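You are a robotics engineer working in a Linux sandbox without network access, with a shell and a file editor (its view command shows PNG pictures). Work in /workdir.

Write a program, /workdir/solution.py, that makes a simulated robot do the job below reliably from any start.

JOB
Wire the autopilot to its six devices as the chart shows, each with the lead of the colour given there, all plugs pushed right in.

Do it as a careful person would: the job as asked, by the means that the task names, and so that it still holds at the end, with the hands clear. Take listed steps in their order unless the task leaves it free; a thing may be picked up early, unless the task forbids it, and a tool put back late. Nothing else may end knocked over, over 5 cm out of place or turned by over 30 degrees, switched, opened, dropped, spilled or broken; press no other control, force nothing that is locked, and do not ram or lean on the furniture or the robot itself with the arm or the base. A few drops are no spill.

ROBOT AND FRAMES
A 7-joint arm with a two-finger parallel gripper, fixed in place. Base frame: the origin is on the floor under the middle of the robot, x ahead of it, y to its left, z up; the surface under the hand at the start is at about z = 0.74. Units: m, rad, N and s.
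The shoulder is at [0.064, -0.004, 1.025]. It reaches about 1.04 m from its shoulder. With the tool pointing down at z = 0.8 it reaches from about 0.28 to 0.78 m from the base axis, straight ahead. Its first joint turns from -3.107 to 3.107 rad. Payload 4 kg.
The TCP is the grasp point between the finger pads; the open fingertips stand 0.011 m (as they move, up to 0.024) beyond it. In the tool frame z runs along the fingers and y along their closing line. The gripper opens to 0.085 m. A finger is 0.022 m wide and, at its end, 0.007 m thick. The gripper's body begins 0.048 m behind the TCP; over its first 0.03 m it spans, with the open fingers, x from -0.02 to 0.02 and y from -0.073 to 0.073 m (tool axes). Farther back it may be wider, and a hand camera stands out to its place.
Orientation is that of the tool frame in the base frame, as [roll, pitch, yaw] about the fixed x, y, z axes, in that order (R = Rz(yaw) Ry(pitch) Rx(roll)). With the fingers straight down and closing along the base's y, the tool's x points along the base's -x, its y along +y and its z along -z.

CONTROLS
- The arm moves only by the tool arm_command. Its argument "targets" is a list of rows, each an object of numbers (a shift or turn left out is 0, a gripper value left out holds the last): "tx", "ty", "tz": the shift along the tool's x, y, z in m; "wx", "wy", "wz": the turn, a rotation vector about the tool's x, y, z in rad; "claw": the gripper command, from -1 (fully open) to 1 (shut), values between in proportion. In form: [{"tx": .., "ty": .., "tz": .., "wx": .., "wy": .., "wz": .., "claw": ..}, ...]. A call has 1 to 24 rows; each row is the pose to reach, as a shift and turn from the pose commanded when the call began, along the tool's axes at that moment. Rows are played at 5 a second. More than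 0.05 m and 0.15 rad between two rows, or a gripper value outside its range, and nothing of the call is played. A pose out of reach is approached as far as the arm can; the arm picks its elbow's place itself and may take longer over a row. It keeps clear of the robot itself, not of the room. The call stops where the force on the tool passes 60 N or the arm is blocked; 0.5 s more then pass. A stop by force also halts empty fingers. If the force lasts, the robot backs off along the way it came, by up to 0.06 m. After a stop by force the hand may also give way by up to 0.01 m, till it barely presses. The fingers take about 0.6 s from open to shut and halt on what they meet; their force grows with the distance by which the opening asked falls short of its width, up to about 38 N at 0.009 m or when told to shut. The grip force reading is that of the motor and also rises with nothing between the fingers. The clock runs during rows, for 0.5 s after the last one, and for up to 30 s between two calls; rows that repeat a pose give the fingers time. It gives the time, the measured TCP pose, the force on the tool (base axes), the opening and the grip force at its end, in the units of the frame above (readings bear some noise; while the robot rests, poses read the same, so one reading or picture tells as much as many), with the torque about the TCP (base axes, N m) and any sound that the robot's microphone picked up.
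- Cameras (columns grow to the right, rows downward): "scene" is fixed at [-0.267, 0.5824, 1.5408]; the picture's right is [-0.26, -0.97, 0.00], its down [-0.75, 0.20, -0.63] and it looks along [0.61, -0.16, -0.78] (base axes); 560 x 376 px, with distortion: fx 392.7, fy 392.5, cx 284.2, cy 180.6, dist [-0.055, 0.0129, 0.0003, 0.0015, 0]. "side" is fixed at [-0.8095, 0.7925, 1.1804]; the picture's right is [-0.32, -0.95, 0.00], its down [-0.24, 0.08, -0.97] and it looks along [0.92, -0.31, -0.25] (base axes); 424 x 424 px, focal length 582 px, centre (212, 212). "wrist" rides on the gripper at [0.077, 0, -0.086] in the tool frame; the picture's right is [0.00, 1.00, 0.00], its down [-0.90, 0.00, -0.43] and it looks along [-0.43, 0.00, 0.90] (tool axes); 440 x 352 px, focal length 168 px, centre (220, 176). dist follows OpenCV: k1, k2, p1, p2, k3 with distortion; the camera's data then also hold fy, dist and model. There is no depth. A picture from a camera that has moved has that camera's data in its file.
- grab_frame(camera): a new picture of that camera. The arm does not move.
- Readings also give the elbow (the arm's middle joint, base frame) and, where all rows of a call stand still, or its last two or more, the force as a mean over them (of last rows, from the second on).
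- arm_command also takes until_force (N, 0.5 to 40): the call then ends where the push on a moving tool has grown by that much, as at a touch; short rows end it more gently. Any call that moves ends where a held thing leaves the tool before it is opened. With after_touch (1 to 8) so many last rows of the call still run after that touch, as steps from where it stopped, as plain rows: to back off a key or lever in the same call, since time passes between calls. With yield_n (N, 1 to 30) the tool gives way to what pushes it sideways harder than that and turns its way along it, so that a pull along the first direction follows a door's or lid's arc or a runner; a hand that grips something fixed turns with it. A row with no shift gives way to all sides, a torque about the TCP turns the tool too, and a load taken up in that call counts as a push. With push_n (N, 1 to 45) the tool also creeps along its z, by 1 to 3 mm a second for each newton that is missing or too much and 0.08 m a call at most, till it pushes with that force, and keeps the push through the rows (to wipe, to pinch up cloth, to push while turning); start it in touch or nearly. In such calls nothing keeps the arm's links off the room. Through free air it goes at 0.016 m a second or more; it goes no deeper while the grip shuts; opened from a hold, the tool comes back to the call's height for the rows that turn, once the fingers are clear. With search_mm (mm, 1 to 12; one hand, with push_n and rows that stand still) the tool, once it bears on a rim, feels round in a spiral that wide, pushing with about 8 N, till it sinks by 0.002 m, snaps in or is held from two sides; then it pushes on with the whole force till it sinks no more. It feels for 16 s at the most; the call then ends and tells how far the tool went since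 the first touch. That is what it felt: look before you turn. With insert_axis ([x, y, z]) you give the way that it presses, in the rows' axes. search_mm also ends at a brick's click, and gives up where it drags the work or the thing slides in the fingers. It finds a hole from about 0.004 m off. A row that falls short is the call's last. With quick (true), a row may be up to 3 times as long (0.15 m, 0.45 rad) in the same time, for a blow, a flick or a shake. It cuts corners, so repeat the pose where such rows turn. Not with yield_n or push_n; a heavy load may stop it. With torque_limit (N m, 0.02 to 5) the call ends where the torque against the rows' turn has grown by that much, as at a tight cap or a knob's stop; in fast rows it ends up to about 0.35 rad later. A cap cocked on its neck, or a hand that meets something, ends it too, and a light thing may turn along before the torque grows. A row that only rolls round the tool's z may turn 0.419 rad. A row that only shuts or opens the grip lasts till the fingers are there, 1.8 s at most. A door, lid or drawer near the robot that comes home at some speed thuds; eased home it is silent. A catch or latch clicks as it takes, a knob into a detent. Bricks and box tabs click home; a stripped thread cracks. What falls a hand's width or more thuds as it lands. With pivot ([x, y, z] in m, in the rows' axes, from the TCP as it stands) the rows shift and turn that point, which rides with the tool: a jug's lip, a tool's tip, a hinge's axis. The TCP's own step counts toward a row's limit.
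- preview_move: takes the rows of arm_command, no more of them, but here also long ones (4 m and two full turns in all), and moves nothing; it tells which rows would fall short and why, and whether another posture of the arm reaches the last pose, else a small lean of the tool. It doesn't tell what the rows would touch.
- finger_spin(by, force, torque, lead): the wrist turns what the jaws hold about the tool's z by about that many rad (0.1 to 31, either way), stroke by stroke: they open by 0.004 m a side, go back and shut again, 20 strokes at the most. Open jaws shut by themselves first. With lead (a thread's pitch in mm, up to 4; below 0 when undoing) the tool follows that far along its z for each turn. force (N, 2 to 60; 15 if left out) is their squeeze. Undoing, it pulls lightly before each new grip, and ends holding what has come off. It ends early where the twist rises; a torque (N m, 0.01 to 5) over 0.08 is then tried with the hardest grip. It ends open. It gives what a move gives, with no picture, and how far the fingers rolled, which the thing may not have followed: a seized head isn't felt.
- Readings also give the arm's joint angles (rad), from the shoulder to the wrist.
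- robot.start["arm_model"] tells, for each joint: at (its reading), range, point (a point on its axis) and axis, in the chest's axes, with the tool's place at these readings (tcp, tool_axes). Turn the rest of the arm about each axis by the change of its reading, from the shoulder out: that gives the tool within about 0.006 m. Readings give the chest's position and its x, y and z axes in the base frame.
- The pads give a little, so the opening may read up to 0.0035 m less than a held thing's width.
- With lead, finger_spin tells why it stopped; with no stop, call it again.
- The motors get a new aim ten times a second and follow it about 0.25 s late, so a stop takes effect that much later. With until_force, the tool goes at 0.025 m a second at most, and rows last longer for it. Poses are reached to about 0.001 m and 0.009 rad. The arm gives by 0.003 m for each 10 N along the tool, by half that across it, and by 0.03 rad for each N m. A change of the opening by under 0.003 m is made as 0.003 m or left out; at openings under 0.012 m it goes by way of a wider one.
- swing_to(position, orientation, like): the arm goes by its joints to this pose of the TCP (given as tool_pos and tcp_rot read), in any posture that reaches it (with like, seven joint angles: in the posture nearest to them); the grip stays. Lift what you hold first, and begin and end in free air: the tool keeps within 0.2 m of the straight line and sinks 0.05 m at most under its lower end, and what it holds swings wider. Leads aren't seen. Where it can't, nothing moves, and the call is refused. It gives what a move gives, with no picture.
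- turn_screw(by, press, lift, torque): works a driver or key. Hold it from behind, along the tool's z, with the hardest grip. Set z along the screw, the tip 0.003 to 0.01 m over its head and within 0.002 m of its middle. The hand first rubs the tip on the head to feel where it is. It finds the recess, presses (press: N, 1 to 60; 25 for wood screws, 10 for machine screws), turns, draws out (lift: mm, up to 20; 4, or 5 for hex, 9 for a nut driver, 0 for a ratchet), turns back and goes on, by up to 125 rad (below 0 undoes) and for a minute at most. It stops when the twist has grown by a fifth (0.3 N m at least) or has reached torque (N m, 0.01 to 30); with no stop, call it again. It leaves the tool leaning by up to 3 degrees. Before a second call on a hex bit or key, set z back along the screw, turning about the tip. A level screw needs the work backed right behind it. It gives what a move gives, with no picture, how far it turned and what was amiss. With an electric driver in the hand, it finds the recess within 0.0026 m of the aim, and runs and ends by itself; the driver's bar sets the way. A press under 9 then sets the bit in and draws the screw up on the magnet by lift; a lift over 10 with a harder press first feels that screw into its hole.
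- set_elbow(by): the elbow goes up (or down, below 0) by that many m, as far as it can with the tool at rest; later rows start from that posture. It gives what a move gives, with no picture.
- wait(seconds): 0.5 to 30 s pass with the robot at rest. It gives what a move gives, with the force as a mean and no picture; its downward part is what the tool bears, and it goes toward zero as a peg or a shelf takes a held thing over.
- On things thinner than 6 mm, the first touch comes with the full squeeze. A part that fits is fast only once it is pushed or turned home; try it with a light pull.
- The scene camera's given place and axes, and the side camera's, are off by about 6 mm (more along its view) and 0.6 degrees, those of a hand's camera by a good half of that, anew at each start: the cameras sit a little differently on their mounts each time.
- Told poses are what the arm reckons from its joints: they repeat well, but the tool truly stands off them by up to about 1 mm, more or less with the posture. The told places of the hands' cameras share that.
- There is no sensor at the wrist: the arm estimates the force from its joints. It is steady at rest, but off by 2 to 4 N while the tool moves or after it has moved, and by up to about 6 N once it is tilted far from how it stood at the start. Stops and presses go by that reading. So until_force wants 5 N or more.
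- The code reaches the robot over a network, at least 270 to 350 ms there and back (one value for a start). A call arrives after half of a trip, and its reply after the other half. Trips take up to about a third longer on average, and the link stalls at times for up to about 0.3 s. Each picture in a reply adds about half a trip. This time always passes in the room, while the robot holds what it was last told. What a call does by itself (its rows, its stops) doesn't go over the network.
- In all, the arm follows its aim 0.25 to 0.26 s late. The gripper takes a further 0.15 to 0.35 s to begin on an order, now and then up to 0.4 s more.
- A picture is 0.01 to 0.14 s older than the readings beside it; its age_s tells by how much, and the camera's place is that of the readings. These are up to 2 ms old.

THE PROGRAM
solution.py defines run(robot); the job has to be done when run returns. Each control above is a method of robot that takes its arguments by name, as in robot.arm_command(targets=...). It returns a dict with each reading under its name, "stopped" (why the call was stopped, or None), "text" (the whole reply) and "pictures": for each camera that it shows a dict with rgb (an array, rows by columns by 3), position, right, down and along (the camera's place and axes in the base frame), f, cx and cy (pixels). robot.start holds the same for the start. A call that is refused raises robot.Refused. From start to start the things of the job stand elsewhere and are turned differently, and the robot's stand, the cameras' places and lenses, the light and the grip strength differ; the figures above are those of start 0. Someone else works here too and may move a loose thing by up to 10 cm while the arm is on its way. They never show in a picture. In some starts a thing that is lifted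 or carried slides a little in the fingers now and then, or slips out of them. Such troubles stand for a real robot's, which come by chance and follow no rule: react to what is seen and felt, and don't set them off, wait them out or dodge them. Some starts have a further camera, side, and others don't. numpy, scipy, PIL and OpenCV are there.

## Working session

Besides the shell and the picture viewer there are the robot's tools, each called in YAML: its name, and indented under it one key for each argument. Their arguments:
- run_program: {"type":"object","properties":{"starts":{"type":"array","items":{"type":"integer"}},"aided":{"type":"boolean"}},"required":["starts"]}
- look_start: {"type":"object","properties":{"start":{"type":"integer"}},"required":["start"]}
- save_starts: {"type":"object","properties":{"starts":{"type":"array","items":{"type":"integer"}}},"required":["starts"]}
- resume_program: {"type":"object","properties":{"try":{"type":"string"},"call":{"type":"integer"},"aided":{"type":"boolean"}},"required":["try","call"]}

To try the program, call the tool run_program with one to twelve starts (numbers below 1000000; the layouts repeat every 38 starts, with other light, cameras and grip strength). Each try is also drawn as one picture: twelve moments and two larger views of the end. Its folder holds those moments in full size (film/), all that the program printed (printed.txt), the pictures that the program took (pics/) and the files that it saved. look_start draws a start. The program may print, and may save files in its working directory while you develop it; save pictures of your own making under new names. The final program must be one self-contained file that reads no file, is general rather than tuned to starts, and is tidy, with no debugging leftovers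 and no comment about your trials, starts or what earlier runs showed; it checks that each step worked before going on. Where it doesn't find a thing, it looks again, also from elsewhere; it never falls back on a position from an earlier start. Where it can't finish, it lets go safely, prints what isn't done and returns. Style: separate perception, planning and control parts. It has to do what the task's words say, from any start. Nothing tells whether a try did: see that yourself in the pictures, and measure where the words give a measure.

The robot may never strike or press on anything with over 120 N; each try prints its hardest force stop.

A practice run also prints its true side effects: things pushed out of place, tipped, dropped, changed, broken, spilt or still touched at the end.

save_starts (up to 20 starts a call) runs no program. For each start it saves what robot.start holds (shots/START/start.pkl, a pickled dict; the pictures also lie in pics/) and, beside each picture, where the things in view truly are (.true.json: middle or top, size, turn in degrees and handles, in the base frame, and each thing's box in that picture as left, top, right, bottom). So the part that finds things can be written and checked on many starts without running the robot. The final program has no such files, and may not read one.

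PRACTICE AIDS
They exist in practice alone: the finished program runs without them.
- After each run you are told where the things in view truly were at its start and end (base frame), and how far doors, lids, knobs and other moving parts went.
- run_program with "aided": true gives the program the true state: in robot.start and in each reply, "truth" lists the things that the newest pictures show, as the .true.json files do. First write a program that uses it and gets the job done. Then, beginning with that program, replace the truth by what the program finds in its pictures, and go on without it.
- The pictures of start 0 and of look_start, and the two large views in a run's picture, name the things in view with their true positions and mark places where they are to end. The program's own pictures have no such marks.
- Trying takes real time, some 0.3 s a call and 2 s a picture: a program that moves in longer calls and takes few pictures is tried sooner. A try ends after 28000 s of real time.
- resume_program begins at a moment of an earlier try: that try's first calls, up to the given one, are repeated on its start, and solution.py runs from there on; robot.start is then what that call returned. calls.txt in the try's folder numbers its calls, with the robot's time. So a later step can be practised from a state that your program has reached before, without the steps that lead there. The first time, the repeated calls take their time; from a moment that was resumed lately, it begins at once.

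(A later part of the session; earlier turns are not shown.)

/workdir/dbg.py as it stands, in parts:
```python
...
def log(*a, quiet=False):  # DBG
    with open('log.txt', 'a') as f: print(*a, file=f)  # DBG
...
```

```bash
cd /workdir; for s in 9 22 5 36; do echo == $s; grep -c elbow runs/021_start$s/log.txt; grep "FAIL\|lag\|stop\|refused\|swung" runs/021_start$s/log.txt | cut -c1-140 | head -14; done; sed -n 1,200p runs/021_start9/log.txt | grep -B1 elbow | cut -c1-130 | head -60
```

```text
== 9
28
swung [ 0.22  0.51 -1.4   1.34 -2.55 -1.51 -0.5 ] [ 0.23  0.5  -1.37  1.33 -2.57 -1.51 -0.48]
  lag [  4.69  -0.37  31.86  31.09  -7.91 262.54] [ 0.78  1.19 -1.93  1.56 -1.99 -2.05  3.06]
  stop None [  4.83  -0.6   31.24  31.09  -7.91 262.54] [ 0.78  1.19 -1.93  1.56 -1.99 -2.05  3.06]
up FAIL  t=142 [-100.19 -200.96  249.9 ] sw 1.62 [ 0.78  1.19 -1.93  1.56 -1.99 -2.05  3.06]
  lag [ 12.41  -0.12  82.3   83.44 -17.71 676.27] [ 0.78  1.19 -1.93  1.57 -1.99 -2.05  3.06]
  stop None [ 12.31  -0.12  82.31  83.44 -17.71 676.27] [ 0.78  1.19 -1.93  1.57 -1.99 -2.05  3.06]
up FAIL  t=146 [-100.77 -202.09  249.8 ] sw 1.62 [ 0.78  1.19 -1.93  1.57 -1.99 -2.05  3.06]
  lag [  17.5    -0.25  132.38  137.01  -27.4  1097.9 ] [ 0.78  1.18 -1.93  1.57 -2.   -2.05  3.06]
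  stop None [  17.61   -0.22  132.47  137.01  -27.4  1097.9 ] [ 0.78  1.18 -1.93  1.57 -2.   -2.05  3.06]
up FAIL  t=150 [ -99.94 -203.09  250.9 ] sw 1.61 [ 0.78  1.18 -1.93  1.57 -2.   -2.05  3.06]
  lag [  22.09    0.93  183.71  179.21  -39.33 1510.7 ] [ 0.78  1.18 -1.93  1.58 -1.99 -2.05  3.06]
  stop None [  22.1     0.93  183.81  181.52  -40.18 1510.56] [ 0.78  1.18 -1.93  1.58 -1.99 -2.05  3.06]
up FAIL  t=153 [-100.93 -203.64  250.9 ] sw 1.61 [ 0.78  1.18 -1.93  1.58 -1.99 -2.05  3.06]
  lag [ 68.05   6.92  76.25  -7.35   4.58 -24.07] [ 0.77  1.17 -1.94  1.58 -2.01 -2.05  3.06]
== 22
25
swung [ 0.11  0.51 -1.4   1.34 -2.55 -1.51 -0.5 ] [ 0.12  0.5  -1.38  1.34 -2.56 -1.51 -0.49]
  lag [  6.41  -3.74  -6.03  33.57   1.26 260.68] [ 0.71  1.37 -1.86  1.3  -1.7  -2.05  3.06]
  stop None [  6.39  -3.6   -6.23  33.57   1.26 260.68] [ 0.71  1.37 -1.86  1.3  -1.7  -2.05  3.06]
start FAIL t=129 [-107.65 -202.63  175.2 ] sw 1.72 [ 0.71  1.37 -1.86  1.3  -1.7  -2.05  3.06]
  lag [ -7.42  -6.15 -93.24  29.85   1.33 235.95] [ 0.71  1.4  -1.87  1.33 -1.68 -2.05  3.06]
  stop None [ -7.4   -6.15 -93.14  29.85   1.33 235.95] [ 0.71  1.4  -1.87  1.33 -1.68 -2.05  3.06]
start FAIL t=132 [-107.34 -205.25  163.2 ] sw 1.75 [ 0.71  1.4  -1.87  1.33 -1.68 -2.05  3.06]
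  lag [ 16.36  -6.3   64.18  30.     1.33 236.94] [ 0.71  1.4  -1.87  1.33 -1.68 -2.05  3.06]
  stop None [ 16.3   -6.36  64.29  30.     1.33 236.94] [ 0.71  1.4  -1.87  1.33 -1.68 -2.05  3.06]
up FAIL  t=136 [-107.27 -205.47  164.  ] sw 1.74 [ 0.71  1.4  -1.87  1.33 -1.68 -2.05  3.06]
  lag [ 24.83  -3.53 113.89  73.2   -2.9  650.22] [ 0.7   1.4  -1.88  1.35 -1.68 -2.05  3.06]
  stop None [ 24.99  -3.48 114.07  73.2   -2.9  650.22] [ 0.7   1.4  -1.88  1.34 -1.68 -2.05  3.06]
up FAIL  t=140 [-107.29 -206.88  165.1 ] sw 1.75 [ 0.7   1.4  -1.88  1.34 -1.68 -2.05  3.06]
  lag [  30.88    0.62  164.13  123.64  -13.98 1072.21] [ 0.7   1.4  -1.88  1.35 -1.68 -2.05  3.06]
== 5
31
swung [-0.81  0.51 -1.4   1.34 -2.55 -1.51 -0.5 ] [-0.81  0.5  -1.38  1.34 -2.56 -1.5  -0.49]
  lag [  4.69  -1.12  25.71  23.83  -6.18 213.87] [-0.39  1.17 -2.14  1.93 -2.19 -2.05  3.06]
  stop None [  4.7   -1.21  25.51  24.05  -8.18 213.85] [-0.39  1.17 -2.14  1.93 -2.19 -2.05  3.06]
up FAIL  t=148 [-100.66 -201.7   255.6 ] sw 1.7 [-0.39  1.17 -2.14  1.93 -2.19 -2.05  3.06]
  lag [ 12.11  -0.12  76.59  77.79 -18.08 635.46] [-0.39  1.17 -2.14  1.93 -2.2  -2.05  3.06]
  stop None [ 12.03  -0.19  76.6   77.79 -18.08 635.46] [-0.39  1.17 -2.14  1.93 -2.2  -2.05  3.06]
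up FAIL  t=152 [-101.09 -202.38  255.5 ] sw 1.7 [-0.39  1.17 -2.14  1.93 -2.2  -2.05  3.06]
  lag [  17.98    1.09  127.69  130.98  -28.9  1048.07] [-0.38  1.17 -2.14  1.94 -2.2  -2.05  3.06]
  stop None [  17.98    1.09  127.69  130.98  -28.9  1048.07] [-0.38  1.17 -2.14  1.94 -2.2  -2.05  3.06]
up FAIL  t=155 [-101.53 -203.36  255.6 ] sw 1.7 [-0.38  1.17 -2.14  1.94 -2.2  -2.05  3.06]
  lag [  22.05    2.06  178.29  185.21  -38.53 1469.63] [-0.38  1.17 -2.14  1.93 -2.2  -2.05  3.06]
  stop None [  22.05    1.96  178.29  185.21  -38.53 1469.63] [-0.38  1.17 -2.14  1.93 -2.2  -2.05  3.06]
up FAIL  t=159 [-101.96 -204.14  256.4 ] sw 1.69 [-0.38  1.17 -2.14  1.93 -2.2  -2.05  3.06]
  lag [ 72.51   9.42  77.4  -13.7    4.64 -42.47] [-0.39  1.16 -2.15  1.94 -2.21 -2.05  3.06]
== 36
46
swung [-0.18  0.51  1.4   1.34  2.55 -1.51  0.5 ] [-0.19  0.49  1.36  1.34  2.57 -1.5   0.48]
  lag [ -0.05  -7.09  -3.64  23.68   2.32 168.67] [-0.49  0.26  0.22  1.95  3.06 -1.09  3.06]
  stop None [ -0.25  -7.27  -3.2   23.83   2.32 169.66] [-0.49  0.26  0.23  1.95  3.06 -1.09  3.06]
start FAIL t=135 [-145.25 -209.42  200.1 ] sw 0.06 [-0.49  0.26  0.23  1.95  3.06 -1.09  3.06]
  lag [  6.08 -19.74 -13.13  87.78   1.79 595.32] [-0.49  0.26  0.22  1.95  3.06 -1.09  3.06]
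  stop None [  5.97 -19.72 -13.21  87.78   1.79 595.32] [-0.49  0.26  0.23  1.95  3.06 -1.09  3.06]
start FAIL t=138 [-146.16 -209.94  200.1 ] sw 0.06 [-0.49  0.26  0.23  1.95  3.06 -1.09  3.06]
  lag [  22.36  -24.25  -24.86  150.6     1.18 1013.06] [-0.48  0.26  0.22  1.95  3.06 -1.09  3.06]
  stop None [  22.33  -24.15  -24.95  150.6     1.18 1013.06] [-0.48  0.26  0.22  1.95  3.06 -1.09  3.06]
start FAIL t=142 [-147.37 -209.62  200.3 ] sw 0.05 [-0.48  0.26  0.22  1.95  3.06 -1.09  3.06]
  lag [  40.69  -15.64  -36.79  214.67    0.49 1438.7 ] [-0.48  0.26  0.22  1.95  3.06 -1.09  3.06]
  stop None [  40.69  -15.64  -36.79  214.67    0.49 1438.7 ] [-0.48  0.26  0.22  1.95  3.06 -1.09  3.06]
start FAIL t=145 [-147.37 -209.62  200.3 ] sw 0.05 [-0.48  0.26  0.22  1.95  3.06 -1.09  3.06]
  lag [  27.36  -15.73 -134.5   214.67    0.49 1438.7 ] [-0.48  0.26  0.22  1.95  3.06 -1.09  3.06]
chart    t=18 [  -0.05 -120.35  409.7 ] sw 0.27 [-0.1   0.19 -1.53  1.63 -2.62 -1.11 -0.73]
  elbow 0.27 0.7 [-0.06  0.07  0.03 -2.19 -0.   -0.  ] [-0.    0.46 -1.78  1.63 -2.27 -1.33 -1.02]
--
start    t=55 [260.62 -80.04 169.6 ] sw 1.2 [-0.26  1.05 -1.52  1.67 -2.04 -1.33 -0.28]
  elbow 1.2 0.76 [-0.88  0.72 -0.78  2.3   0.01  1.98] [-0.18  0.78 -1.13  1.67 -2.38 -1.04 -0.04]
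--
over     t=70 [ 242.85 -186.99  437.4 ] sw 1.01 [-0.43  0.61 -1.67  1.22 -2.62 -1.84  0.92]
  elbow 1.01 0.76 [-0.09  0.14 -1.    0.    0.    0.  ] [-0.43  0.48 -1.45  1.22 -2.78 -1.77  1.08]
--
up       t=90 [   0.17 -200.19  333.1 ] sw 0.48 [ 0.02  0.35 -1.41  1.66 -2.83 -1.31  0.18]
  elbow 0.48 0.72 [-0.02 -1.1  -0.01 -1.    0.   -0.  ] [ 0.01  0.5  -1.6   1.66 -2.65 -1.38 -0.  ]
--
up       t=95 [   0.04 -199.34  436.4 ] sw 0.42 [ 0.2   0.27 -1.31  1.33 -2.81 -1.66 -0.65]
  elbow 0.42 0.72 [ 0.4  -0.07  0.46 -0.28  1.   -0.99] [ 0.17  0.44 -1.61  1.33 -2.62 -1.74 -0.85]
--
over     t=100 [   3.28 -210.13  437.2 ] sw 1.09 [ 0.11  0.62 -1.91  1.37 -2.5  -1.8  -0.25]
  elbow 1.09 0.81 [ 0.11 -0.2   0.08  0.38 -0.03  2.98] [ 0.03  0.48 -1.74  1.37 -2.66 -1.7  -0.08]
over     t=104 [   4.85 -214.61  437.8 ] sw 1.01 [ 0.06  0.58 -1.85  1.36 -2.59 -1.77  0.22]
  elbow 1.01 0.79 [ 0.22 -0.01 -0.03  0.27 -0.01  1.98] [-0.    0.47 -1.72  1.36 -2.72 -1.7   0.36]
--
start    t=117 [-162.67 -214.01  214.4 ] sw 1.12 [ 0.67  0.95 -1.5   1.59 -2.33 -1.43  1.02]
  elbow 1.12 0.79 [-0.05 -0.   -0.3  -0.    2.   -0.  ] [ 0.72  0.75 -1.21  1.59 -2.57 -1.26  1.24]
--
start    t=122 [-138.21 -208.91  196.9 ] sw 1.01 [ 0.73  0.92 -1.37  1.55 -2.37 -1.48  1.95]
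  elbow 1.01 0.72 [ 0.09  0.16 -0.22 -1.89  0.    1.98] [ 0.8   0.75 -1.08  1.55 -2.59 -1.33  2.14]
--
start    t=129 [ -99.68 -200.05  170.1 ] sw 1.12 [ 0.72  1.   -1.46  1.68 -2.14 -1.57  3.06]
  elbow 1.12 1.12 [ 0.06  0.2  -0.21 -0.85 -0.01  0.99] [ 0.72  1.   -1.46  1.68 -2.14 -1.57  3.05]
start    t=132 [ -99.4  -200.34   69.9 ] sw 1.11 [ 0.75  1.14 -1.32  1.79 -1.99 -1.41  2.96]
  elbow 1.11 0.9 [ 0.22 -0.03 -0.44  0.    0.    0.  ] [ 0.79  1.   -1.15  1.79 -2.11 -1.24  3.06]
up       t=135 [ -99.54 -200.2   150.  ] sw 1.08 [ 0.72  1.   -1.41  1.71 -2.14 -1.51  3.06]
  elbow 1.08 1.08 [-0.01  0.14 -0.2   0.    0.    0.  ] [ 0.72  1.   -1.41  1.71 -2.14 -1.51  3.06]
up       t=138 [-100.17 -199.69  230.  ] sw 1.25 [ 0.72  1.   -1.63  1.57 -2.15 -1.77  3.06]
  elbow 1.25 1.25 [-0.06 -0.06  0.11  1.19 -2.    0.  ] [ 0.72  1.   -1.63  1.57 -2.15 -1.77  3.06]
--
up FAIL  t=142 [-100.19 -200.96  249.9 ] sw 1.62 [ 0.78  1.19 -1.93  1.56 -1.99 -2.05  3.06]
  elbow 1.62 1.62 [0. 0. 0. 0. 0. 0.] [ 0.78  1.19 -1.93  1.56 -1.99 -2.05  3.06]
--
up FAIL  t=146 [-100.77 -202.09  249.8 ] sw 1.62 [ 0.78  1.19 -1.93  1.57 -1.99 -2.05  3.06]
  elbow 1.62 1.62 [0. 0. 0. 0. 0. 0.] [ 0.78  1.19 -1.93  1.57 -1.99 -2.05  3.06]
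--
up FAIL  t=150 [ -99.94 -203.09  250.9 ] sw 1.61 [ 0.78  1.18 -1.93  1.57 -2.   -2.05  3.06]
  elbow 1.61 1.61 [0. 0. 0. 0. 0. 0.] [ 0.78  1.18 -1.93  1.57 -2.   -2.05  3.06]
--
up FAIL  t=153 [-100.93 -203.64  250.9 ] sw 1.61 [ 0.78  1.18 -1.93  1.58 -1.99 -2.05  3.06]
  elbow 1.61 1.61 [ 0.  0.  0. -1. -0.  0.] [ 0.78  1.18 -1.93  1.58 -1.99 -2.05  3.06]
--
over FAIL t=157 [ -95.31 -205.98  259.2 ] sw 1.61 [ 0.77  1.17 -1.94  1.58 -2.01 -2.05  3.06]
  elbow 1.61 1.61 [-0.07  0.07  0.01  0.    0.    0.  ] [ 0.77  1.17 -1.94  1.58 -2.01 -2.05  3.06]
--
over FAIL t=160 [ -88.77 -208.41  268.4 ] sw 1.61 [ 0.75  1.15 -1.96  1.58 -2.03 -2.06  3.05]
  elbow 1.61 1.61 [0. 0. 0. 0. 0. 0.] [ 0.75  1.15 -1.96  1.58 -2.03 -2.06  3.05]
--
lay FAIL t=164 [ -82.58 -210.9   274.5 ] sw 1.59 [ 0.73  1.13 -1.96  1.58 -2.05 -2.05  3.06]
  elbow 1.59 1.59 [0. 0. 0. 0. 0. 0.] [ 0.73  1.13 -1.96  1.58 -2.05 -2.05  3.06]
--
lay FAIL t=168 [ -76.3  -211.77  280.8 ] sw 1.59 [ 0.71  1.11 -1.97  1.58 -2.06 -2.06  3.06]
  elbow 1.59 1.59 [0. 0. 0. 0. 0. 0.] [ 0.71  1.11 -1.97  1.58 -2.06 -2.06  3.06]
--
lay FAIL t=171 [ -66.64 -213.96  284.3 ] sw 1.59 [ 0.69  1.11 -1.98  1.6  -2.08 -2.06  3.06]
```

```bash
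cd /workdir; for s in 5 36; do echo == $s; grep -v "elbow\|lag\|stop" runs/021_start$s/log.txt | awk '/FAIL/{exit} {print}' | sed 's/  */ /g' | awk 'NR%2==0' | cut -c1-100; done
```

```text
== 5
swung [-0.81 0.51 -1.4 1.34 -2.55 -1.51 -0.5 ] [-0.81 0.5 -1.38 1.34 -2.56 -1.5 -0.49]
chart t=16 [ -0.22 29.75 411. ] sw 0.67 [-0.92 0.47 -1.43 1.43 -2.46 -1.18 -0.45]
chart t=19 [ 0.4 -120. 410.5] sw 0.66 [-1.71 0.45 -2.18 1.79 -2.55 -1.17 -0.5 ]
start t=24 [-135.04 -101.09 290.2 ] sw 0.6 [-0.75 0.45 -1.56 1.87 -2.39 -1.11 -1. ]
start t=27 [-269.81 -80.61 169.1 ] sw 0.74 [-0.05 0.76 -1.12 1.71 -2.25 -1.13 -1.3 ]
up t=30 [-269.69 -80.31 149.9 ] sw 0.74 [-0.04 0.78 -1.1 1.73 -2.21 -1.09 -1.33]
up t=33 [-269.95 -115.63 332.8 ] sw 0.7 [-0.12 0.55 -1.29 1.44 -2.5 -1.48 -1.11]
over t=37 [-261.87 -162.21 437. ] sw 0.58 [-0.01 0.4 -1.21 1.19 -2.65 -1.78 -1.41]
over t=42 [-245.31 -187.81 437.5 ] sw 0.59 [-0.01 0.41 -1.25 1.2 -2.64 -1.88 -2.24]
lay t=45 [-236.42 -200.29 382.6 ] sw 0.5 [-0.04 0.38 -1.17 1.38 -2.72 -1.73 -2.62]
lay t=50 [ -98. -200.3 311.6] sw 0.6 [-0.76 0.43 -1.61 1.78 -2.61 -1.51 -2.49]
start t=53 [ 33.99 -169.33 217.2 ] sw 0.96 [-1.06 0.74 -1.69 2.02 -2.23 -1.38 -2. ]
start t=59 [ 184.98 -109.71 185.8 ] sw 1.01 [-1.31 0.87 -1.47 1.82 -2.16 -1.21 -0.54]
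start t=64 [259.36 -80.16 69.7 ] sw 0.94 [-1.25 1.05 -1.15 1.68 -2.12 -0.99 0.15]
up t=67 [259.68 -79.67 230.4 ] sw 0.96 [-1.29 0.85 -1.34 1.47 -2.36 -1.32 0.3 ]
up t=70 [ 259.49 -149.72 436.4 ] sw 0.87 [-1.35 0.58 -1.4 1.07 -2.56 -1.8 0.23]
over t=74 [ 247.83 -175.26 436.6 ] sw 1.13 [-1.42 0.69 -1.65 1.09 -2.48 -1.92 0.91]
over t=80 [ 236.89 -200.03 438.6 ] sw 1.05 [-1.41 0.66 -1.56 1.06 -2.58 -1.99 1.74]
lay t=84 [ 162.25 -199.65 356.7 ] sw 0.62 [-1.52 0.45 -1.37 1.49 -2.84 -1.58 1.77]
lay t=87 [ 41.74 -199.67 232.8 ] sw 0.55 [-1.36 0.45 -1.4 1.96 -2.82 -1.12 1.45]
start t=90 [ -0.3 -199.74 70.2 ] sw 0.57 [-0.87 0.68 -0.95 2.24 -2.43 -0.62 1.16]
up t=93 [ -0.21 -200.04 230. ] sw 0.54 [-1.26 0.44 -1.41 1.99 -2.83 -1.1 1.45]
up t=97 [ -0.32 -200.24 333.3 ] sw 0.57 [-1.57 0.4 -1.85 1.81 -2.83 -1.35 0.56]
up t=100 [ -0.09 -199.65 435.6 ] sw 0.37 [-1.75 0.25 -2. 1.52 -2.89 -1.62 -0.18]
over t=106 [ 3.59 -209.91 437.4 ] sw 1.17 [-1.3 0.64 -2.15 1.51 -2.59 -1.83 0.1 ]
over t=113 [ 7.38 -219.87 438.3 ] sw 0.95 [-1.42 0.54 -1.99 1.47 -2.77 -1.8 1.1 ]
lay t=116 [ -68.38 -219.84 356.8 ] sw 0.75 [-1.32 0.49 -1.94 1.75 -2.81 -1.49 0.96]
lay t=119 [-188.31 -220.49 233. ] sw 0.6 [-0.7 0.47 -1.53 2.02 -2.72 -1.03 0.61]
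start t=122 [-163.32 -214.02 215. ] sw 0.99 [-0.61 0.78 -1.63 1.96 -2.48 -1.29 1.23]
start t=128 [-137.58 -208.58 196.6 ] sw 0.89 [-0.54 0.75 -1.49 1.94 -2.48 -1.33 2.14]
start t=133 [-112.52 -202.91 179.2 ] sw 0.96 [-0.51 0.81 -1.53 2.01 -2.32 -1.39 2.84]
start t=138 [-100.42 -200.7 70.2 ] sw 1.31 [-0.43 1.22 -1.56 2.2 -1.9 -1.5 2.89]
up t=144 [-100.22 -200.61 230. ] sw 1.36 [-0.51 1.01 -1.9 1.96 -2.23 -1.77 3.06]
== 36
swung [-0.18 0.51 1.4 1.34 2.55 -1.51 0.5 ] [-0.19 0.49 1.36 1.34 2.57 -1.5 0.48]
chart t=19 [ -0.26 29.25 410.2 ] sw 0.58 [-0.19 0.42 1.32 1.4 2.43 -1.23 0.7 ]
chart t=23 [ 0.64 -120.05 410.7 ] sw 0.75 [ 0.4 0.45 2.19 1.77 2.36 -1.37 1.03]
start t=27 [-135.21 -100.78 289.9 ] sw 1.07 [ 0.44 0.72 1.93 1.91 2.23 -1.32 0.84]
start t=31 [-270.31 -80.28 169.7 ] sw 0.93 [ 0.41 0.83 1.41 1.79 2.22 -1.17 0.42]
up t=34 [-270.38 -80.21 151.2 ] sw 0.93 [ 0.4 0.85 1.38 1.82 2.19 -1.13 0.45]
up t=38 [-269.21 -115.19 332.8 ] sw 0.92 [ 0.56 0.62 1.64 1.53 2.49 -1.52 0.23]
over t=41 [-262.34 -162.19 436.9 ] sw 1.08 [ 0.64 0.59 1.86 1.3 2.55 -1.85 -0.18]
over t=46 [-245.11 -187.04 437.5 ] sw 1.13 [ 0.67 0.62 1.91 1.31 2.63 -1.9 -0.93]
lay t=50 [-237.25 -200.12 383.6 ] sw 0.93 [ 0.75 0.56 1.78 1.49 2.73 -1.73 -1.4 ]
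lay t=53 [ -98.19 -199.72 311.8 ] sw 0.7 [ 0.61 0.46 1.8 1.82 2.83 -1.38 -1.13]
start t=57 [ 33.83 -169.65 217.2 ] sw 0.44 [-0.09 0.37 1.29 2. 2.8 -0.93 -0.4 ]
start t=62 [ 184.43 -110.22 185.1 ] sw 0.5 [-0.85 0.6 0.93 1.69 2.48 -1.05 1.02]
start t=67 [259.86 -80. 69.8 ] sw 0.74 [-1.05 0.98 0.96 1.5 2.13 -1.14 1.74]
up t=70 [260.07 -79.93 230.5 ] sw 0.75 [-1.03 0.79 1.08 1.28 2.31 -1.45 1.56]
up t=73 [ 259.87 -150.39 436.4 ] sw 0.79 [-1.12 0.6 1.2 0.87 2.44 -1.92 1.15]
over t=76 [ 248.22 -174.47 437.3 ] sw 0.65 [-1.22 0.56 1.04 0.87 2.52 -1.97 1.92]
over t=80 [ 237.11 -200.03 438.1 ] sw 0.52 [-1.3 0.53 0.86 0.85 2.65 -2.03 2.67]
lay t=84 [ 161.7 -199.83 356.9 ] sw 0.54 [-0.85 0.45 1.15 1.36 2.67 -1.72 2.71]
lay t=89 [ 41.04 -200.44 232.7 ] sw 0.74 [-0.33 0.58 1.51 1.89 2.48 -1.42 2.8 ]
start t=92 [ -0.07 -200.22 70. ] sw 0.44 [-0.64 0.62 0.81 2.15 2.35 -0.82 2.89]
up t=98 [ -0.22 -199.66 230. ] sw 0.58 [-0.21 0.47 1.41 1.93 2.58 -1.32 2.72]
up t=102 [ -0.56 -200.3 333.4 ] sw 0.84 [ 0.04 0.53 1.91 1.77 2.53 -1.62 1.96]
up t=107 [ 0.36 -200.21 435.9 ] sw 1.01 [ 0.11 0.54 2.1 1.49 2.57 -1.85 1.04]
over t=112 [ 3.95 -210.08 436.9 ] sw 0.33 [ 0.37 0.17 1.89 1.48 2.85 -1.71 1.45]
over t=117 [ 6.92 -220.47 438.9 ] sw 0.35 [ 0.03 0.19 1.59 1.41 2.84 -1.83 2.27]
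lay t=121 [ -68.07 -219.97 357.5 ] sw 0.8 [ 0.29 0.48 1.98 1.73 2.61 -1.73 2.46]
lay t=124 [-189.25 -219.96 232.6 ] sw 1.06 [ 0.48 0.75 1.9 2.06 2.33 -1.54 2.42]
start t=129 [-163.59 -214.1 215.4 ] sw 0.52 [ 0.29 0.42 1.34 1.99 2.63 -1.25 2.89]
```

```bash
cd /workdir; python3 lg.py 019_start31 all | cut -c1-620; python3 lg.py 016 I | cut -c1-500
```

```text
019_start31 ....ggII..rC..r.I... 1831s attempts 20
   51s orangeA L(-20,-170 > c0.0) #4 -16,-94,6 h-0.6 f0.0 OK
   149s orangeB #8 -13,-174,6 h1.2 f0.0 OK
   210s blueA L(-110,-210 < c0.0) #12 -113,-47,6 h-0.2 f0.0 OK
   310s blueB #16 -112,-188,6 h-1.6 true(0,-1,-1 T0 y-180) f1.1 OK
   372s yellowA L(-40,-210 < c0.0) #20 54,-57,7 h0.7 p-2 true(-0,-1,-0 T-6 y-1) f8.2 b1.0 #21 88,-34,6 h0.7 true(-1,-1,-1 T0 y-0) f24.0 b1.0 cord105 3.2 gap1.2
   413s yellowA L(-40,-210 < c0.0) #23 53,-56,6 h0.7 true(-0,-2,-0 T-6 y-1) f8.7 b1.0 #24 88,-34,6 h0.7 true(-1,-1,-1 T0 y0) f23.7 b1.0 cord105 5.2 gap1.2
   455s yellowA L(-40,-210 < c0.0) #26 53,-56,6 h0.7 true(-0,-2,-0 T-6 y-0) f2.9 gap16.8 before true(-1,-2,0 T-5 y0) | 5.0/4 6.3/11 8.7/28 9.1/30 9.2/30 | 5.3/3 7.0/10 8.2/29 8.1/29 8.2/29 | 4.3/6 4.4/14 4.6/29 4.9/29 5.0/29 | 4.6/3 4.6/11 8.4/25 8.7/29 8.7/29 | 5.7/2 7.3/9 9.3/28 9.6/29 9.8/29 | 5.2/5 5.2/14 5.2/28 5.4/27 5.4/27
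   631s yellowA L(10,-170 < c0.0) #30 -156,-80,10 h-0.6 p-18 true(-1,-2,-1 T-30 y7) f0.0 gap17.2 before true(-1,-2,-0 T-12 y0) | 4.2/6 4.3/14 4.5/32 4.8/33 5.5/32 | 5.4/2 7.7/9 7.8/29 7.9/31 10.5/30 | 5.8/4 5.7/12 6.0/32 6.0/32 6.1/33 | 5.6/2 6.0/10 5.9/29 6.5/29 6.5/29 | 5.7/1 8.2/6 11.0/23 13.8/30 14.0/31 | 6.5/3 7.1/11 7.2/30 7.3/30 7.4/30
   808s greenA L(-80,-170 > c0.0) #34 261,-89,6 h0.1 f0.0 OK
   916s greenB #38 -72,-167,8 h1.4 p-9 f0.0 OK
   973s redA L(220,-210 < c0.0) #42 74,-52,6 h0.3 f24.8 b1.0 #43 208,-38,6 h-0.4 f22.9 b1.0 follow cord160 4.0 gap2.7
   1071s redA L(250,-180 < c0.0) #46 136,-229,6 h-1.6 f0.9 gap13.3 lag [  13.98   11.57  -33.85  -74.68 STOP:None [  14.09   11.6   -33.77  -74.68   -7.31 -310.07] [ 3.0 HELD 40,-114,147 F-1,-0,0 carried False gap12.9 lag [   2.74    0.03  -13.26 -103.92 STOP:None [   2.72    0.13  -13.25 -103.92   -9.93 -389.69] [ 3.0 HELD 42,-113,144 F-1,-1,0 lag [-13.01  -0.54 -76.53 -15.18 -10 STOP:None [-13.3   -0.72 -76.78 -15.18 -10.4    4.94] [ 3.05 -0.4 posture [ 3.01 -0.28  2.86  2.09  3.
   1177s redA L(290,-160 < c0.0) #49 49,-93,6 h0.5 f8.8 b1.0 #50 20,-74,6 h0.7 f1.2 OK
   1288s redB #54 266,-173,6 h-1.9 f0.0 OK
   1347s whiteA L(60,-210 < c0.2) #58 -253,-23,6 h0.2 true(-1,0,-1 T0 y1) f10.3 b0.5 #59 -294,-30,6 h0.2 true(-1,1,-1 T0 y1) f21.9 cord40 2.4 gap2.0
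   1451s whiteA L(-210,-180 > c0.0) #61 16,-228,6 h-1.5 true(1,0,-1 T0 y178) f0.7 b0.2 OK
   1554s whiteB #65 -206,-161,13 h1.1 p-15 true(0,1,-4 T-11 y13) f2.5 gap13.7 before true(-1,2,-4 T9 y-37) | 1.8/9 2.0/17 4.1/29 5.0/30 5.7/29 | 3.6/4 3.5/13 5.0/27 5.5/29 6.0/28 | 5.8/3 6.6/8 6.8/27 8.7/28 9.7/28 | 6.6/2 10.7/3 10.6/22 12.4/29 17.5/27 | 6.0/2 11.2/1 18.0/9 17.9/22 18.3/28 | 5.8/2 10.6/2 18.3/11 18.3/23 18.1/30 F
   1680s whiteB #69 -146,-66,7 h-0.6 f0.0 OK
   1734s yellowA L(-40,-210 < c0.0) #73 -145,-185,11 h-0.0 p-24 f0.0 OK
   1831s yellowB #77 -42,-212,6 h-1.3 f0.7 OK
016_start0 000000p0xxxp00a0a0papa0 1051s attempts 23
016_start12 000000aa0ppptaaa000p0ttpeppp0 1401s attempts 29
016_start17 000a000attap0p0p0a0paIa0p0 1210s attempts 26
   1018s greenA #71 290,-125,6 h-0.1 true(-1,2,-0 T0 y-1) f0.0 b-4.5 gap17.3 before true(-0,0,-2 T-2 y-0) -0.1/13 -0.1/24 -0.3/35
016_start22 0000a00000a00pampaaaaaaaaI0 1263s attempts 27
   1198s whiteA #85 -202,-197,11 h1.7 p-22 true(-0,-4,-1 T-27 y-3) f-0.0 b-5.2 gap13.3 before true(1,-4,-1 T-4 y0) 3.9/3 3.9/14 3.7/30 3.9/29 4.2/30
016_start31 000paaaa000pp000pa0eea0xxxxgIaa 1318s Not done: too many attempts failed. Still without a plug: port C.
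   1213s yellowA #88 4,-124,11 h0.9 true(-0,1,-1 T0 y-0) f0.0 b-4.5 gap17.5 before true(0,0,-3 T0 y-0) -0.2/12 -0.2/21 0.8/32 F
016_start4 a0gaII0xxxaaa0p000pepaa0ax 1319s many attempts failed. Still without a plug: BUZZER, RADIO, port A, port B, port C, port E.
   234s yellowA #16 50,-107,12 h-1.9 p-5 true(-1,-1,-1 T-10 y-1) f0.0 b-4.7 gap17.7 before true(-1,-0,-2 T-5 y0) 1.0/9 1.1/18 1.4/29 1.6/29 1.6/28 F
   301s yellowA #20 18,-119,11 h-1.3 p-3 true(-1,0,-2 T-11 y2) f-0.0 b-4.6 gap17.1 before true(-1,2,-2 T-9 y-1) -0.7/13 -0.7/23 -0.3/29
016_start5 00000000aa0p0a000 838s attempts 17
016_start9    RECEIVER, BUZZER, RADIO, AIRSPEED, POWER, port A, port B, port C, port D, port E, port F.
```

```bash
cd /workdir; cat > t41.py <<'E'
import re,glob,numpy as np
def nums(l): return [float(x) for x in re.findall(r'-?\d+\.?\d*(?:e[-+]?\d+)?',l)]
rows=[]
for f in sorted(glob.glob('runs/01[3-9]_*/log.txt'))+sorted(glob.glob('runs/02[2-9]_*/log.txt')):
    L=open(f).read().splitlines()
    for i,l in enumerate(L):
        if l.startswith('  before') and 'TRUE' in l:
            k=nums(l[l.index('TRUE'):]); P=[]
            for m in L[i+1:i+14]:
                if m.strip().startswith('push'):
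                    n=nums(m)
                    if P and n[0]==6: break
                    P.append((n[2],-n[5],'snap' in m))
                elif m.startswith(('==','  before')): break
            if P: rows.append((k[3],k[:3],k[4],P[-1][2],P,f[5:16]))
rows.sort(key=lambda r:r[0])
print(len(rows),sum(r[3] for r in rows))
for r in rows:
    if r[0]<-1 or r[0]>1 or not r[3] or abs(r[1][2])>2: print(r[0],r[1],r[2],r[3],' '.join(f'{a:.1f}/{b:.0f}' for a,b,_ in r[4]),r[5])
ok=[r for r in rows if r[3]]
print('T hist',np.unique([r[0] for r in ok],return_counts=True))
print('xyz mean,sd',np.mean([r[1] for r in ok],0),np.std([r[1] for r in ok],0))
print('final depth',np.percentile([r[4][-1][0] for r in ok],[0,10,50,90,100]),'stages',np.unique([len(r[4]) for r in ok],return_counts=True))
for j in range(3): print(j,np.percentile([r[4][j][0] for r in ok if len(r[4])>j+1] or [0],[0,10,50,90,100]),np.percentile([r[4][j][1] for r in ok if len(r[4])>j+1] or [0],[0,10,50,90,100]))
E
python3 t41.py
```

```text
103 94
-12.0 [-0.7, -1.5, -0.2] 0.0 False 4.2/6 4.3/14 4.5/32 4.8/33 5.5/32 019_start31
-9.0 [-1.3, 2.0, -1.8] -1.0 False -0.7/13 -0.7/23 -0.3/29 016_start4/
-6.0 [0.9, 1.0, -1.9] 0.0 False -3.1/15 -3.1/24 -2.9/28 018_start5/
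-5.0 [-0.6, -0.2, -1.5] 0.0 False 1.0/9 1.1/18 1.4/29 1.6/29 1.6/28 016_start4/
-5.0 [-0.7, -1.5, 0.4] 0.0 False 5.0/4 6.3/11 8.7/28 9.1/30 9.2/30 019_start31
-5.0 [0.3, 0.8, 0.1] -0.0 True 2.8/7 4.2/13 9.7/25 019_start9/
-4.0 [0.9, -3.5, -0.9] 0.0 False 3.9/3 3.9/14 3.7/30 3.9/29 4.2/30 016_start22
-4.0 [-0.1, -2.3, -0.6] 0.0 True 5.1/3 6.5/9 12.6/21 019_start31
-3.0 [0.6, 1.2, -0.0] 0.0 True 1.9/3 4.3/11 8.3/27 016_start0/
-3.0 [0.7, 0.6, -0.1] -0.0 True 1.7/9 3.5/15 7.8/28 016_start12
-3.0 [-0.4, -0.3, 0.5] 1.0 True 3.7/7 5.0/13 9.9/27 016_start31
-3.0 [-0.9, 0.6, 1.1] 0.0 True 3.7/5 6.2/12 10.5/29 016_start4/
-2.0 [0.3, -0.5, -0.1] -0.0 True 2.9/7 4.9/12 9.6/25 016_start12
-2.0 [-0.4, -0.6, 0.2] 1.0 True 4.3/7 5.5/16 11.9/28 016_start17
-2.0 [-0.5, 0.1, -1.5] -0.0 False -0.1/13 -0.1/24 -0.3/35 016_start17
-2.0 [0.6, -1.4, 1.0] 0.0 True 3.9/3 5.8/10 9.8/29 016_start22
-2.0 [1.1, 0.5, -0.9] 0.0 True -0.4/13 2.2/17 6.5/30 018_start5/
-2.0 [0.1, -0.3, -0.1] -0.0 True 3.7/3 5.5/10 10.5/24 019_start9/
0.0 [0.1, 0.4, -2.9] -0.0 False -0.2/12 -0.2/21 0.8/32 016_start31
2.0 [0.2, -0.3, 1.0] 1.0 True 2.7/6 4.7/10 9.4/23 016_start12
2.0 [0.6, -0.5, 0.8] -0.0 True 3.1/5 5.9/9 9.3/26 016_start12
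2.0 [-0.3, 0.8, -1.0] -0.0 True 3.3/8 7.6/10 016_start17
2.0 [-0.6, -1.0, 0.4] -0.0 True 4.2/7 5.8/12 11.2/24 016_start31
2.0 [-0.3, -2.1, -0.2] -118.0 True 4.9/4 6.3/10 12.8/17 019_start31
3.0 [-0.5, 1.3, -0.7] 0.0 True 1.1/8 3.2/12 7.9/26 016_start0/
3.0 [0.9, -1.2, -0.4] -0.0 True 2.6/7 3.3/13 9.7/22 016_start12
4.0 [1.2, -4.0, -1.5] 1.0 True 3.9/6 5.8/12 11.3/23 016_start5/
5.0 [-0.5, 0.4, 0.3] -180.0 True 4.0/6 5.8/12 9.7/26 019_start4/
9.0 [-1.4, 1.9, -3.8] -37.0 False 1.8/9 2.0/17 4.1/29 5.0/30 5.7/29 019_start31
T hist (array([-5., -4., -3., -2., -1.,  0.,  1.,  2.,  3.,  4.,  5.]), array([ 1,  1,  4,  5,  9, 61,  4,  5,  2,  1,  1]))
xyz mean,sd [0.15425532 0.16489362 0.11808511] [0.8124909  1.12332215 0.64477652]
final depth [ 4.67   7.551  9.395 11.028 12.78 ] stages (array([2, 3]), array([ 4, 90]))
0 [-0.36   1.349  2.725  3.993  5.06 ] [ 2.69   4.236  6.8   10.304 13.07 ]
1 [2.17  3.279 4.69  6.172 6.7  ] [ 6.79   9.857 12.69  16.199 17.31 ]
2 [0. 0. 0. 0. 0.] [0. 0. 0. 0. 0.]
```

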